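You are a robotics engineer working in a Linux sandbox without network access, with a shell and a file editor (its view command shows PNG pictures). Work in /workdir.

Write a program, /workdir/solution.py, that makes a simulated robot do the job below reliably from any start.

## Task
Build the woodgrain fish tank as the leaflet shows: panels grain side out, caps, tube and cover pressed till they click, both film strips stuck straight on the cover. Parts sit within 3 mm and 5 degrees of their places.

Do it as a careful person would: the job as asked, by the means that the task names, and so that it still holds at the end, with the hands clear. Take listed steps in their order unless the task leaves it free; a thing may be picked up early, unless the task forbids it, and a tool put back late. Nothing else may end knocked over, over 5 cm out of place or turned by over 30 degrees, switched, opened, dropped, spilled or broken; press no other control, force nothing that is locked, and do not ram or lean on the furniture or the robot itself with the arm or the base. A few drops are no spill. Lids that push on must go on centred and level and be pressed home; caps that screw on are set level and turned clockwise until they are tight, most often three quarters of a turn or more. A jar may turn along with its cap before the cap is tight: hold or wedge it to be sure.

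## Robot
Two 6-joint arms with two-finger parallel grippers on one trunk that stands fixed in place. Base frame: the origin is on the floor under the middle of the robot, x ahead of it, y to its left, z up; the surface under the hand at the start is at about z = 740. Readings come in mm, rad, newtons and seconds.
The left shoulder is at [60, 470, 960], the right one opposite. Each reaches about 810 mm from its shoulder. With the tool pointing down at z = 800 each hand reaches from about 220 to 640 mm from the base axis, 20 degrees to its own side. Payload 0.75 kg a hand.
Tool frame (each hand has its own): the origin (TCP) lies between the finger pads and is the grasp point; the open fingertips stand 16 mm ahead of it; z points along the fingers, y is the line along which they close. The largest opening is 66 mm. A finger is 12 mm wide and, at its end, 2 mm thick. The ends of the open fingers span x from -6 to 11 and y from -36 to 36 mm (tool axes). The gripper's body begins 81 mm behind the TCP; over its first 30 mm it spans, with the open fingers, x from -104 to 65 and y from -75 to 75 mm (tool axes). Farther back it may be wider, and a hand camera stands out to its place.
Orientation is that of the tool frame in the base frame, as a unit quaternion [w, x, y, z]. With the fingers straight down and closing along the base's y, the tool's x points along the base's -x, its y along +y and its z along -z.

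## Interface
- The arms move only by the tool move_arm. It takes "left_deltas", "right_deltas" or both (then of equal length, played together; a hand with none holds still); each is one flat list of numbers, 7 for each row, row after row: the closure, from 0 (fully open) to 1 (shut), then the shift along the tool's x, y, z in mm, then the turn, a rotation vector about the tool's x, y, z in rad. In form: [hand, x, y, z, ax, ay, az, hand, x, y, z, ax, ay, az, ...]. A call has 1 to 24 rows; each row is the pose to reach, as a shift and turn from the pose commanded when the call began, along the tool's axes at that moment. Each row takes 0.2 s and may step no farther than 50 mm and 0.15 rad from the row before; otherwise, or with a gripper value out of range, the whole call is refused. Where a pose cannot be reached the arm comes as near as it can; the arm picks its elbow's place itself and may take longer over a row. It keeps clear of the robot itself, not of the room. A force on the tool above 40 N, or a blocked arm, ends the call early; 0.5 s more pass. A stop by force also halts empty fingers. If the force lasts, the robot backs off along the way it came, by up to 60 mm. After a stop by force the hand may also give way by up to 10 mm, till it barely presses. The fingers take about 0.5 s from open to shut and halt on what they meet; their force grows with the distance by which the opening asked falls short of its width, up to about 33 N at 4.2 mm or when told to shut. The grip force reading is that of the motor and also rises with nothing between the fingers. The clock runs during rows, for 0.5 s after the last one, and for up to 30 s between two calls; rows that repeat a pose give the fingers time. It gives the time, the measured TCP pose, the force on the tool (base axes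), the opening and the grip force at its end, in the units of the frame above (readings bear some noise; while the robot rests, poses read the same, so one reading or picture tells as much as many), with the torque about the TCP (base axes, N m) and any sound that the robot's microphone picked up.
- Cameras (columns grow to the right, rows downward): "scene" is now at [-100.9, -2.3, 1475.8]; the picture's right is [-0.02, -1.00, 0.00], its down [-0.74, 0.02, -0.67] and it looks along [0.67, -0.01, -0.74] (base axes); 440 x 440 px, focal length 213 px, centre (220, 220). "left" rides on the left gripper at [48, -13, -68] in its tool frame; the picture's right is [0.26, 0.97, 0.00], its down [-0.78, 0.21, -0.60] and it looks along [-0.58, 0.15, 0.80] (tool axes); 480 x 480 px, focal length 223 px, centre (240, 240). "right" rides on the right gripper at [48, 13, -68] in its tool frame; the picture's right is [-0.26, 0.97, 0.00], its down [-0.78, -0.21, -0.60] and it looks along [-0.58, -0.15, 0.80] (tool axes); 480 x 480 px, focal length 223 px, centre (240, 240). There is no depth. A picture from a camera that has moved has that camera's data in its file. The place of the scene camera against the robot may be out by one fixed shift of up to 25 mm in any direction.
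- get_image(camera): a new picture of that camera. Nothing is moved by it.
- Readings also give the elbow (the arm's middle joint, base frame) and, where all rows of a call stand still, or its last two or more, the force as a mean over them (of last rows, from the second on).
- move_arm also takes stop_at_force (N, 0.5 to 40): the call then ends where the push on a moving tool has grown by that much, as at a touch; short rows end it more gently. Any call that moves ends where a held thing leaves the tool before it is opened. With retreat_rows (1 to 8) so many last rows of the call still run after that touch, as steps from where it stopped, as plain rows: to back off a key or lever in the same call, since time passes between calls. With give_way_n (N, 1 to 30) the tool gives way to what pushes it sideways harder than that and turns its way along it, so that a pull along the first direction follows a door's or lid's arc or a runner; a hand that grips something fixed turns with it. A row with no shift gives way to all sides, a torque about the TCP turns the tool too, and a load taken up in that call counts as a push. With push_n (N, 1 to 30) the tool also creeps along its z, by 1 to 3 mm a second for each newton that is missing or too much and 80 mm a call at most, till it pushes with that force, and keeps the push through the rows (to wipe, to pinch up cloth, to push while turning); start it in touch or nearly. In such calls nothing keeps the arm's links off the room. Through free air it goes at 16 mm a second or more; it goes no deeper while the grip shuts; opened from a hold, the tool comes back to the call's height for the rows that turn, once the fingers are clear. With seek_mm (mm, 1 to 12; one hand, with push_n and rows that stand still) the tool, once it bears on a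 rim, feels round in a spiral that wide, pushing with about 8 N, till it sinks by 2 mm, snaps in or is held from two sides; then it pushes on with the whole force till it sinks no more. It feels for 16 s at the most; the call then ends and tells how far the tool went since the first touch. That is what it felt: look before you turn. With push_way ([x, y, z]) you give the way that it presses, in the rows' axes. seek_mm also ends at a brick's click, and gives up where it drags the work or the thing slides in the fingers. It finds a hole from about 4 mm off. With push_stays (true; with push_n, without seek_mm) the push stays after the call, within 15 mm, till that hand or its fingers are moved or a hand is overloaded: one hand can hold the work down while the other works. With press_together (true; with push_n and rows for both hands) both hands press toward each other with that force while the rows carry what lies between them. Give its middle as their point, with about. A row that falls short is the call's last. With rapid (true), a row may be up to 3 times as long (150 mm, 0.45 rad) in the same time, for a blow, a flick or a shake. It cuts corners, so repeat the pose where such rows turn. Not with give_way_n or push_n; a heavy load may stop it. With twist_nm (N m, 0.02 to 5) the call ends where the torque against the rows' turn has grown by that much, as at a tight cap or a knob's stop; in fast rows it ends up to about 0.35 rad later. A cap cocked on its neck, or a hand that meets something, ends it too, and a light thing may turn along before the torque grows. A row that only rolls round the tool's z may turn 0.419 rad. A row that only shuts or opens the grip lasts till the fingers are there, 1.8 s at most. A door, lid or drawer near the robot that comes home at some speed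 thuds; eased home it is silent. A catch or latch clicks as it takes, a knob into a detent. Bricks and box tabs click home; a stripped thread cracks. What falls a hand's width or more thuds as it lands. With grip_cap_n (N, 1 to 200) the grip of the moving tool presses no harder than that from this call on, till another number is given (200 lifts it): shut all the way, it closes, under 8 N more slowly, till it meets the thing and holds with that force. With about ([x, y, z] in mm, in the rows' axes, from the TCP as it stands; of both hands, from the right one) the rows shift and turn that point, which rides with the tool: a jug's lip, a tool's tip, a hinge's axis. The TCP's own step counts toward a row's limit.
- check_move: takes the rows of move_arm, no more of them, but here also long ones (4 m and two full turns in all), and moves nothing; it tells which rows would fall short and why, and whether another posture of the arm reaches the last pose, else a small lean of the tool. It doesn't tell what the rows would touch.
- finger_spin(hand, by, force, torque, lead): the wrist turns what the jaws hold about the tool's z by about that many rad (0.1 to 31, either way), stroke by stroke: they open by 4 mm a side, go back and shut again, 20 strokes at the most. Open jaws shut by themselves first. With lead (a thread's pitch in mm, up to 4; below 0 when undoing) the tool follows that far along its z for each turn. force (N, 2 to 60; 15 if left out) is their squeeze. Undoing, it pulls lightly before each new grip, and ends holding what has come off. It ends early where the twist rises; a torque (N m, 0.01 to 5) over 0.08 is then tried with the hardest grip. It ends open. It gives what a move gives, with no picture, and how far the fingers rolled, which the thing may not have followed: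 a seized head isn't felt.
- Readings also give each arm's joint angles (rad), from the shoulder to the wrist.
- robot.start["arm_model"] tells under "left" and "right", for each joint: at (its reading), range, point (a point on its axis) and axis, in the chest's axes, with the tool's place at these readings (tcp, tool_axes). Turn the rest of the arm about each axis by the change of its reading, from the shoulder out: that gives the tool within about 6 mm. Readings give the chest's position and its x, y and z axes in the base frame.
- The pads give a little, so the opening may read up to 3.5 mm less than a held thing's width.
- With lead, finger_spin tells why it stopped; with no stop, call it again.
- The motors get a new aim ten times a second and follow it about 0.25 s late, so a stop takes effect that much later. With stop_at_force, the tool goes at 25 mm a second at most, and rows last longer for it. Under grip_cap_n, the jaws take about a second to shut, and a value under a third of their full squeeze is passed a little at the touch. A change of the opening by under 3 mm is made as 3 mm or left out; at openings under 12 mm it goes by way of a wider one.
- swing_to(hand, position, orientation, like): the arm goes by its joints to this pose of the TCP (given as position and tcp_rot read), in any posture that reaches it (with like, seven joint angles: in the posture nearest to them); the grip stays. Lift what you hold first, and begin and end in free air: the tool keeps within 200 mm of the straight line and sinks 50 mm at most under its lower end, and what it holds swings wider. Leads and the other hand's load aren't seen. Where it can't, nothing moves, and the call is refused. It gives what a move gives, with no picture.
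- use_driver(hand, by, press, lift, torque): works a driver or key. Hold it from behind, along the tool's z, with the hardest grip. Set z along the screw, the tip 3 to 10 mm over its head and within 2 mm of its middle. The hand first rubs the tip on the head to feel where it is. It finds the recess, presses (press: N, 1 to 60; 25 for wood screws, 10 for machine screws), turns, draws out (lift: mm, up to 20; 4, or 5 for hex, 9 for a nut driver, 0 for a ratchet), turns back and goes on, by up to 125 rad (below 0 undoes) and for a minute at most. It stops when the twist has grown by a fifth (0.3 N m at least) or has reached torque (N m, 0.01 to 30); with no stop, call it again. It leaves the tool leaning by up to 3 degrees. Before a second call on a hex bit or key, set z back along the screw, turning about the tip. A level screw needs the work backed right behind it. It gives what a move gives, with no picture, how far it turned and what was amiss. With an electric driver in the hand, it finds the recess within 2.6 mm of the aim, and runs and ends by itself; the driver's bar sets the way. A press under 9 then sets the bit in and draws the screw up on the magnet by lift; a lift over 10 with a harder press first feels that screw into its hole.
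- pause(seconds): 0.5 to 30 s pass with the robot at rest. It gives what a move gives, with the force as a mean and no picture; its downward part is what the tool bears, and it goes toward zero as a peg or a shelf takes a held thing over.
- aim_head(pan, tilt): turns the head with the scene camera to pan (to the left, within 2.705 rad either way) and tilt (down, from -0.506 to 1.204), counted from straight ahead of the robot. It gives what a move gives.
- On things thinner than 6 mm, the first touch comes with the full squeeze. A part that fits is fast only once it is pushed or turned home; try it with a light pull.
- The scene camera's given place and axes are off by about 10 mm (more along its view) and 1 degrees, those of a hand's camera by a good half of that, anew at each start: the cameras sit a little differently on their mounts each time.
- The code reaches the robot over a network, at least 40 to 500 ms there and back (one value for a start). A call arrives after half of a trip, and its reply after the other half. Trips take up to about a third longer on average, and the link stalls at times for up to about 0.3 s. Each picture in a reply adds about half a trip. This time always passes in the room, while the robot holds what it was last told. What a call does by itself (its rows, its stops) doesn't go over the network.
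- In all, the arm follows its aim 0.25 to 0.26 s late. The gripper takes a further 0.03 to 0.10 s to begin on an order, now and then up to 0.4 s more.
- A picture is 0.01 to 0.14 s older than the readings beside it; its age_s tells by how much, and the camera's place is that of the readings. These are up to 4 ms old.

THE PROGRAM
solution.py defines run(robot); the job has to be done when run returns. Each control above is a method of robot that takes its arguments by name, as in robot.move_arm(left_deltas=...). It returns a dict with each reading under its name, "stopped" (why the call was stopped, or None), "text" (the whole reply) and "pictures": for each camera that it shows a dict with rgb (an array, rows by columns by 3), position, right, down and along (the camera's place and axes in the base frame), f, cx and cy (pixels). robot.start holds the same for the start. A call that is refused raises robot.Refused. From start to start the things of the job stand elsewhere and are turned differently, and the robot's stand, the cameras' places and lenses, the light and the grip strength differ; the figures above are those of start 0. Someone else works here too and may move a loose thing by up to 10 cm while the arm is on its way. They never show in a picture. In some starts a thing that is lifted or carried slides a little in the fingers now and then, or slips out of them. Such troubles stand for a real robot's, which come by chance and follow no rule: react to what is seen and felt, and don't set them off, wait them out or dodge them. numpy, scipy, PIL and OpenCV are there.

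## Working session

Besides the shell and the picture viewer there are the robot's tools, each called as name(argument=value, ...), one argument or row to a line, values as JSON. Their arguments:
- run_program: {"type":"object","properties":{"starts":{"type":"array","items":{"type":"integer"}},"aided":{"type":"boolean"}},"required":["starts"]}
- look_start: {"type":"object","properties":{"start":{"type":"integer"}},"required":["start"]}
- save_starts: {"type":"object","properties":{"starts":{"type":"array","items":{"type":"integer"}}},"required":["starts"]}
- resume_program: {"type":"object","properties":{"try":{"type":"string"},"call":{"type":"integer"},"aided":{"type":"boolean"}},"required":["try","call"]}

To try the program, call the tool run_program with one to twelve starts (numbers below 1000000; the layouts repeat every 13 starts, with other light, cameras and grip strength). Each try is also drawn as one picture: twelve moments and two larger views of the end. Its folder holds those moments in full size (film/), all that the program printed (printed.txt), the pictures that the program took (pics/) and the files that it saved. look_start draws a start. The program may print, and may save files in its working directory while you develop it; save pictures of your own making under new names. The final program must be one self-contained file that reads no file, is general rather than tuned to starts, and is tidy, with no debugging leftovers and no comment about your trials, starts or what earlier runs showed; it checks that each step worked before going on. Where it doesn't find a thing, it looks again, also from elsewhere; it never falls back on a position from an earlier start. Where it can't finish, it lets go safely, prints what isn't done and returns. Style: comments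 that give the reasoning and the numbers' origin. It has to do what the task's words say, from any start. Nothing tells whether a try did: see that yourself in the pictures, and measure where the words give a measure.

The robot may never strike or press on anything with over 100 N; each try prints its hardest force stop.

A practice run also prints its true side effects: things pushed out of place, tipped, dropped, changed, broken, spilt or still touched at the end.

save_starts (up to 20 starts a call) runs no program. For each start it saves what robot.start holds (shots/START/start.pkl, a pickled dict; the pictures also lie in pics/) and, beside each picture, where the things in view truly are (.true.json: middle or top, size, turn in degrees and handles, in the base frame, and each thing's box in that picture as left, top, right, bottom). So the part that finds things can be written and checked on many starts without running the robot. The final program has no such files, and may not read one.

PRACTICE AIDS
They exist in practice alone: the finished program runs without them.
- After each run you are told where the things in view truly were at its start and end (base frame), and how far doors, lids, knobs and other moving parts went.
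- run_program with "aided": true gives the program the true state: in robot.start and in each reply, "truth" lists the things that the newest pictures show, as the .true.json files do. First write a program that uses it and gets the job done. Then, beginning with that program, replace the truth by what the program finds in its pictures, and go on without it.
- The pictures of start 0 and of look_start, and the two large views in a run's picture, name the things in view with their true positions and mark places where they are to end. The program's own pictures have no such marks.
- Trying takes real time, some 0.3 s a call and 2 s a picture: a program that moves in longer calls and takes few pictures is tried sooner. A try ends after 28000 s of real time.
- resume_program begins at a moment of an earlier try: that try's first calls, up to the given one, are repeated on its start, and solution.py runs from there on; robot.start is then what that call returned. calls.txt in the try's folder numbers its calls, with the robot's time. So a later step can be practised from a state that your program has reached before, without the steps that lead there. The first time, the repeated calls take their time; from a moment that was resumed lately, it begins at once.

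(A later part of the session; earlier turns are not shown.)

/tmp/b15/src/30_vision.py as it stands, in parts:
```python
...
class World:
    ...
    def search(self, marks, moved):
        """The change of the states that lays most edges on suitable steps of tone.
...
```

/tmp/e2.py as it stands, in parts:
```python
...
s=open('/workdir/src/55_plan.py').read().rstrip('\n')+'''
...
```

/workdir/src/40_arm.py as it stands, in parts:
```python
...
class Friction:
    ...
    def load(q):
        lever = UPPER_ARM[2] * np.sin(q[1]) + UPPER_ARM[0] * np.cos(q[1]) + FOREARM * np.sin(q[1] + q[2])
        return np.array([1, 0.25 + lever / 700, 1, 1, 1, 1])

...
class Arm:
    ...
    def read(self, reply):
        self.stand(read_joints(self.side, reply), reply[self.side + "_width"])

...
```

View /workdir/v/a.png

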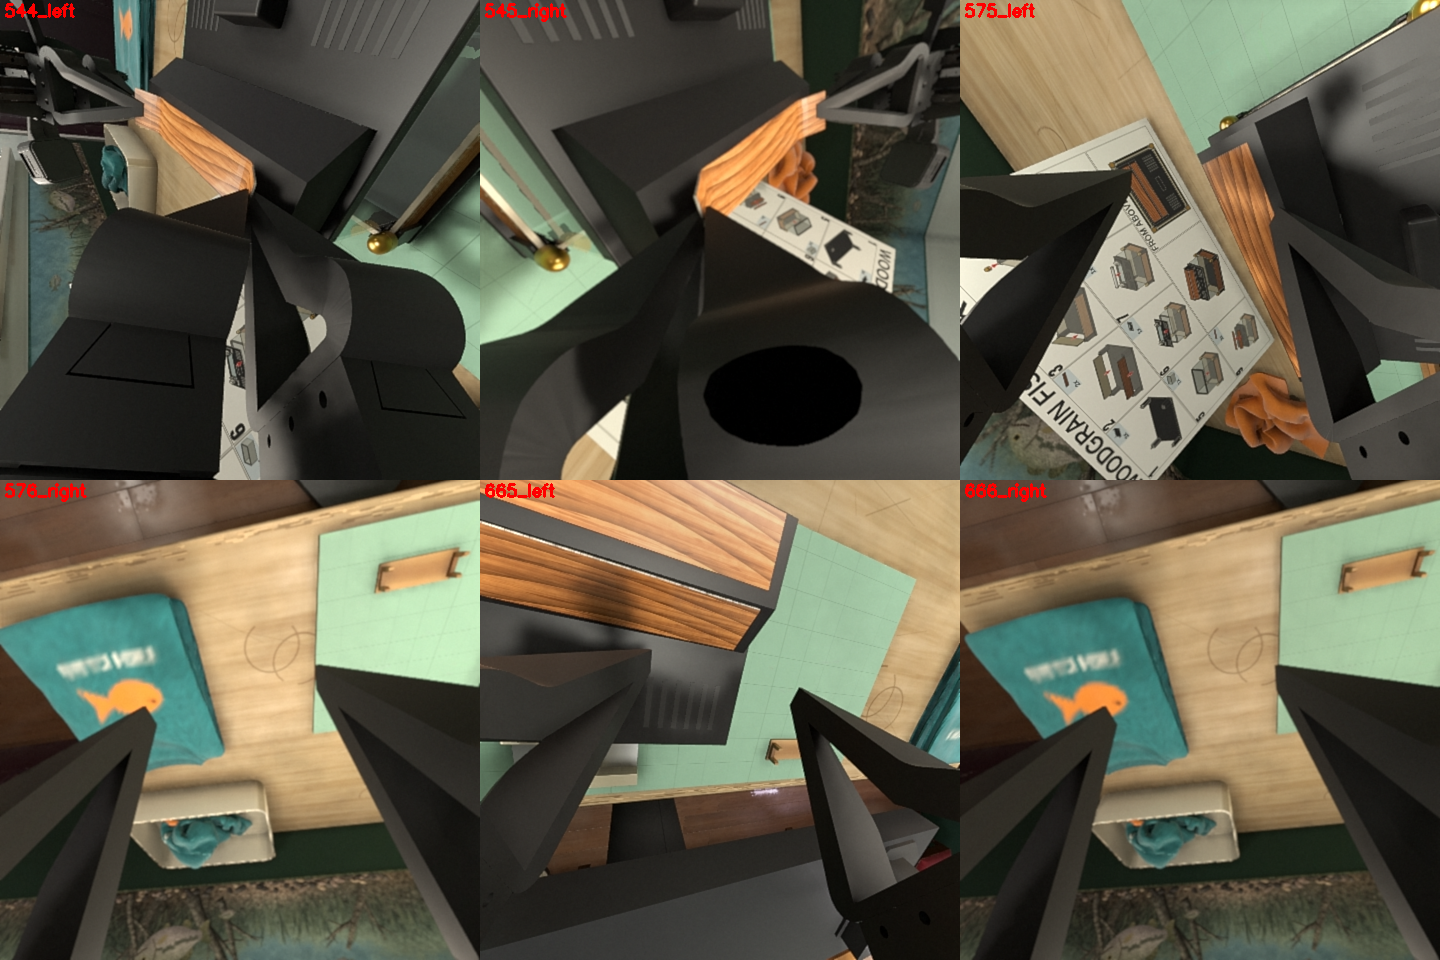

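```bash
cd /workdir && cat > dev/stripstat.py <<'E'
import glob,re,pickle,numpy as np
np.set_printoptions(precision=2,suppress=True,linewidth=200)
rows={'top':[],'slope':[]}; tries={'top':[],'slope':[]}
for f in sorted(glob.glob('/workdir/runs/0[45]*/dbg.txt')):
    L=open(f).read().split('\n'); prev=None; n=0; stage=None; place=None
    for l in L:
        if '=====' in l:
            m=re.search(r'===== (\d+) (\w+)',l); stage=m[2]
            if stage=='lay_film': place='top' if place is None else 'slope'; n=0; prev=None
        m=re.search(r'see_strip (\S+) \[(.*?)\]',l)
        if m and place:
            v=np.array(m[2].split(),float); sh=float(m[1])
            if stage=='lay_film' and abs(v[2])<3: prev=v; n+=1
            elif stage=='press_film' and prev is not None and sh>.4:
                rows[place].append((f.split('/')[-2],int(re.match(r'\[(\d+)',l)[1]),n,prev[0],v[0],v[1],prev[5],v[5])); prev=None
for p,R in rows.items():
    out=[]
    for r in R:
        try: D=pickle.load(open(f'/workdir/runs/{r[0]}/log.pkl','rb'))['log']
        except Exception: continue
        t=None
        for e in D[r[1]-2:r[1]+8]:
            T=e['rep'].get('truth') or []
            c=[x for x in T if 'cover' in x['name']]; s=[x for x in T if 'strip' in x['name'] and x['centre'][2]>880 and (x['tilt']>20)==(p=='slope')]
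            if c and s:
                a=np.radians(c[0]['yaw']+90); d=np.subtract(s[0]['centre'],c[0]['centre']); x=d[0]*np.cos(a)+d[1]*np.sin(a); y=-d[0]*np.sin(a)+d[1]*np.cos(a)
                t=(x-11,y) if p=='top' else ((x+17.35+d[2]-4.35)*.707,y); break
        if t: out.append((*r[2:],*t))
    A=np.array(out); print(p,len(A),'cols: lays, est x laid, est x pressed, est y pressed, yaw laid, yaw pressed, true x, true y')
    print(' mean',A.mean(0)); print(' sd  ',A.std(0)); 
    print(' true-laid',(A[:,6]-A[:,1]).mean().round(2),(A[:,6]-A[:,1]).std().round(2),' true-pressed',(A[:,6]-A[:,2]).mean().round(2),(A[:,6]-A[:,2]).std().round(2),' pressed-laid',(A[:,2]-A[:,1]).mean().round(2),(A[:,2]-A[:,1]).std().round(2))
    print(' fit true = a*laid+b',np.polyfit(A[:,1],A[:,6],1),' lays',np.bincount(A[:,0].astype(int)))
    print(A[np.argsort(-np.hypot(A[:,6],A[:,7]))[:6]])
E
time timeout 400 python3 dev/stripstat.py
```

```text
Traceback (most recent call last):
  File "/workdir/dev/stripstat.py", line 8, in <module>
    m=re.search(r'===== (\d+) (\w+)',l); stage=m[2]
                                               ~^^^
TypeError: 'NoneType' object is not subscriptable

real	0m0.154s
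user	0m0.197s
sys	0m0.012s
```

```bash
cd /workdir && sed -i "s/m=re.search(r'===== (\\\\d+) (\\\\w+)',l); stage=m\[2\]/stage='lay_film' if 'lay_film' in l else 'press_film' if 'press_film' in l else None/" dev/stripstat.py && grep -n "stage=" dev/stripstat.py | head -3; grep -h "=====" runs/047_start191/dbg.txt | tail -5; time timeout 400 python3 dev/stripstat.py
```

```text
5:    L=open(f).read().split('\n'); prev=None; n=0; stage=None; place=None
8:            stage='lay_film' if 'lay_film' in l else 'press_film' if 'press_film' in l else None
9:            if stage=='lay_film': place='top' if place is None else 'slope'; n=0; prev=None
[485] ===== 16 press_film  clock 1030.8
[516] ===== 17 lay_film  clock None
[558] ===== 18 press_film  clock 1192.7
[733] ===== 19 retire  clock 1598.0
[733] ===== 20 retire  clock 1598.0
top 49 cols: lays, est x laid, est x pressed, est y pressed, yaw laid, yaw pressed, true x, true y
 mean [ 1.    0.03  0.27 -0.31  0.08  0.13  0.35  0.19]
 sd   [0.   0.64 0.72 0.83 0.3  0.4  0.77 0.72]
 true-laid 0.31 0.55  true-pressed 0.08 0.57  pressed-laid 0.23 0.5
 fit true = a*laid+b [0.86 0.32]  lays [ 0 49]
[[ 1.    0.7   1.8  -1.   -0.2  -0.    2.   -0.23]
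 [ 1.    0.1   0.3   1.   -0.1  -0.2   0.    2.  ]
 [ 1.   -0.5  -0.3  -2.1   0.2   0.8  -0.94 -1.65]
 [ 1.    0.6   0.4  -0.9   0.3   0.4   0.96 -1.42]
 [ 1.    0.8   0.5   1.3  -0.1   0.3   0.93  1.25]
 [ 1.    0.6  -0.2   0.3  -0.   -0.9   0.98  1.21]]
slope 45 cols: lays, est x laid, est x pressed, est y pressed, yaw laid, yaw pressed, true x, true y
 mean [ 1.07 -0.1  -0.02 -0.32 -0.16 -0.03  0.04 -0.04]
 sd   [0.25 0.65 0.83 0.97 0.44 0.41 0.87 1.08]
 true-laid 0.14 0.67  true-pressed 0.06 0.54  pressed-laid 0.08 0.53
 fit true = a*laid+b [0.86 0.12]  lays [ 0 42  3]
[[ 1.   -1.   -1.2   1.1  -0.7  -0.   -0.84  3.05]
 [ 1.    0.7   0.9   1.9   1.1   1.    1.47  2.56]
 [ 1.    0.1   0.3  -2.7  -0.7  -0.5   0.73 -2.3 ]
 [ 1.    0.9   1.8  -0.3   0.2   0.1   2.13  0.56]
 [ 1.   -0.8  -1.6  -0.3  -0.   -0.1  -2.14 -0.34]
 [ 1.   -0.9  -2.1  -1.2  -1.1  -0.7  -1.38 -1.63]]
real	0m27.854s
user	0m10.639s
sys	0m2.987s
```

```bash
cd /workdir && cmp solution.py runs/062_start248/solution.py && cmp solution.py bak/final_062.py && echo "identical to the tested file"; grep -nE "open\(|pickle|truth|dbg|TODO|start [0-9]|trial" solution.py | head; python3 - <<'E'
import glob,cv2,numpy as np
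ims=[]
for s in range(237,249):
    fs=sorted(f for f in glob.glob(f'/workdir/runs/062_start{s}/pics/*.png') if 'scene' not in f)[-2:]
    def orange(f):
        im=cv2.imread(f).astype(int); return ((im[...,2]>im[...,1]+45)&(im[...,1]>im[...,0]+20)&(im[...,2]>150)).sum()
    f=max(fs,key=orange); im=cv2.resize(cv2.imread(f),(360,360),interpolation=cv2.INTER_AREA)
    cv2.putText(im,str(s),(4,18),0,.65,(0,0,255),2); ims.append(im)
cv2.imwrite('/workdir/v/ends.png',np.vstack([np.hstack(ims[i:i+4]) for i in range(0,12,4)]))
E
```

```text
identical to the tested file
```

View /workdir/v/ends.png

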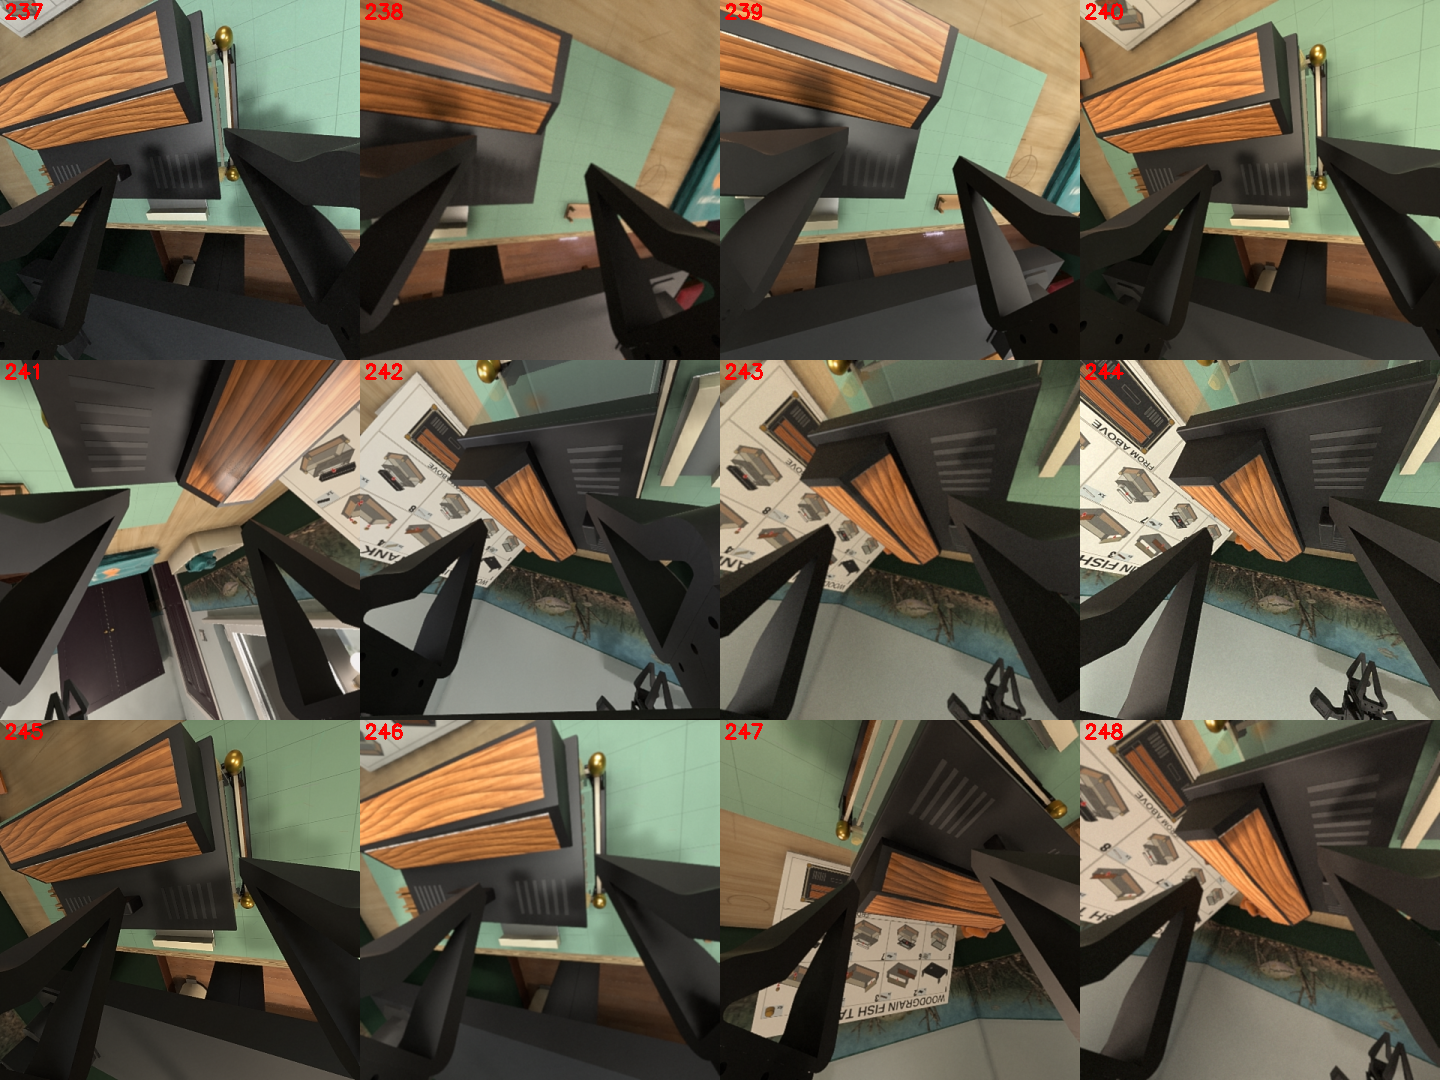

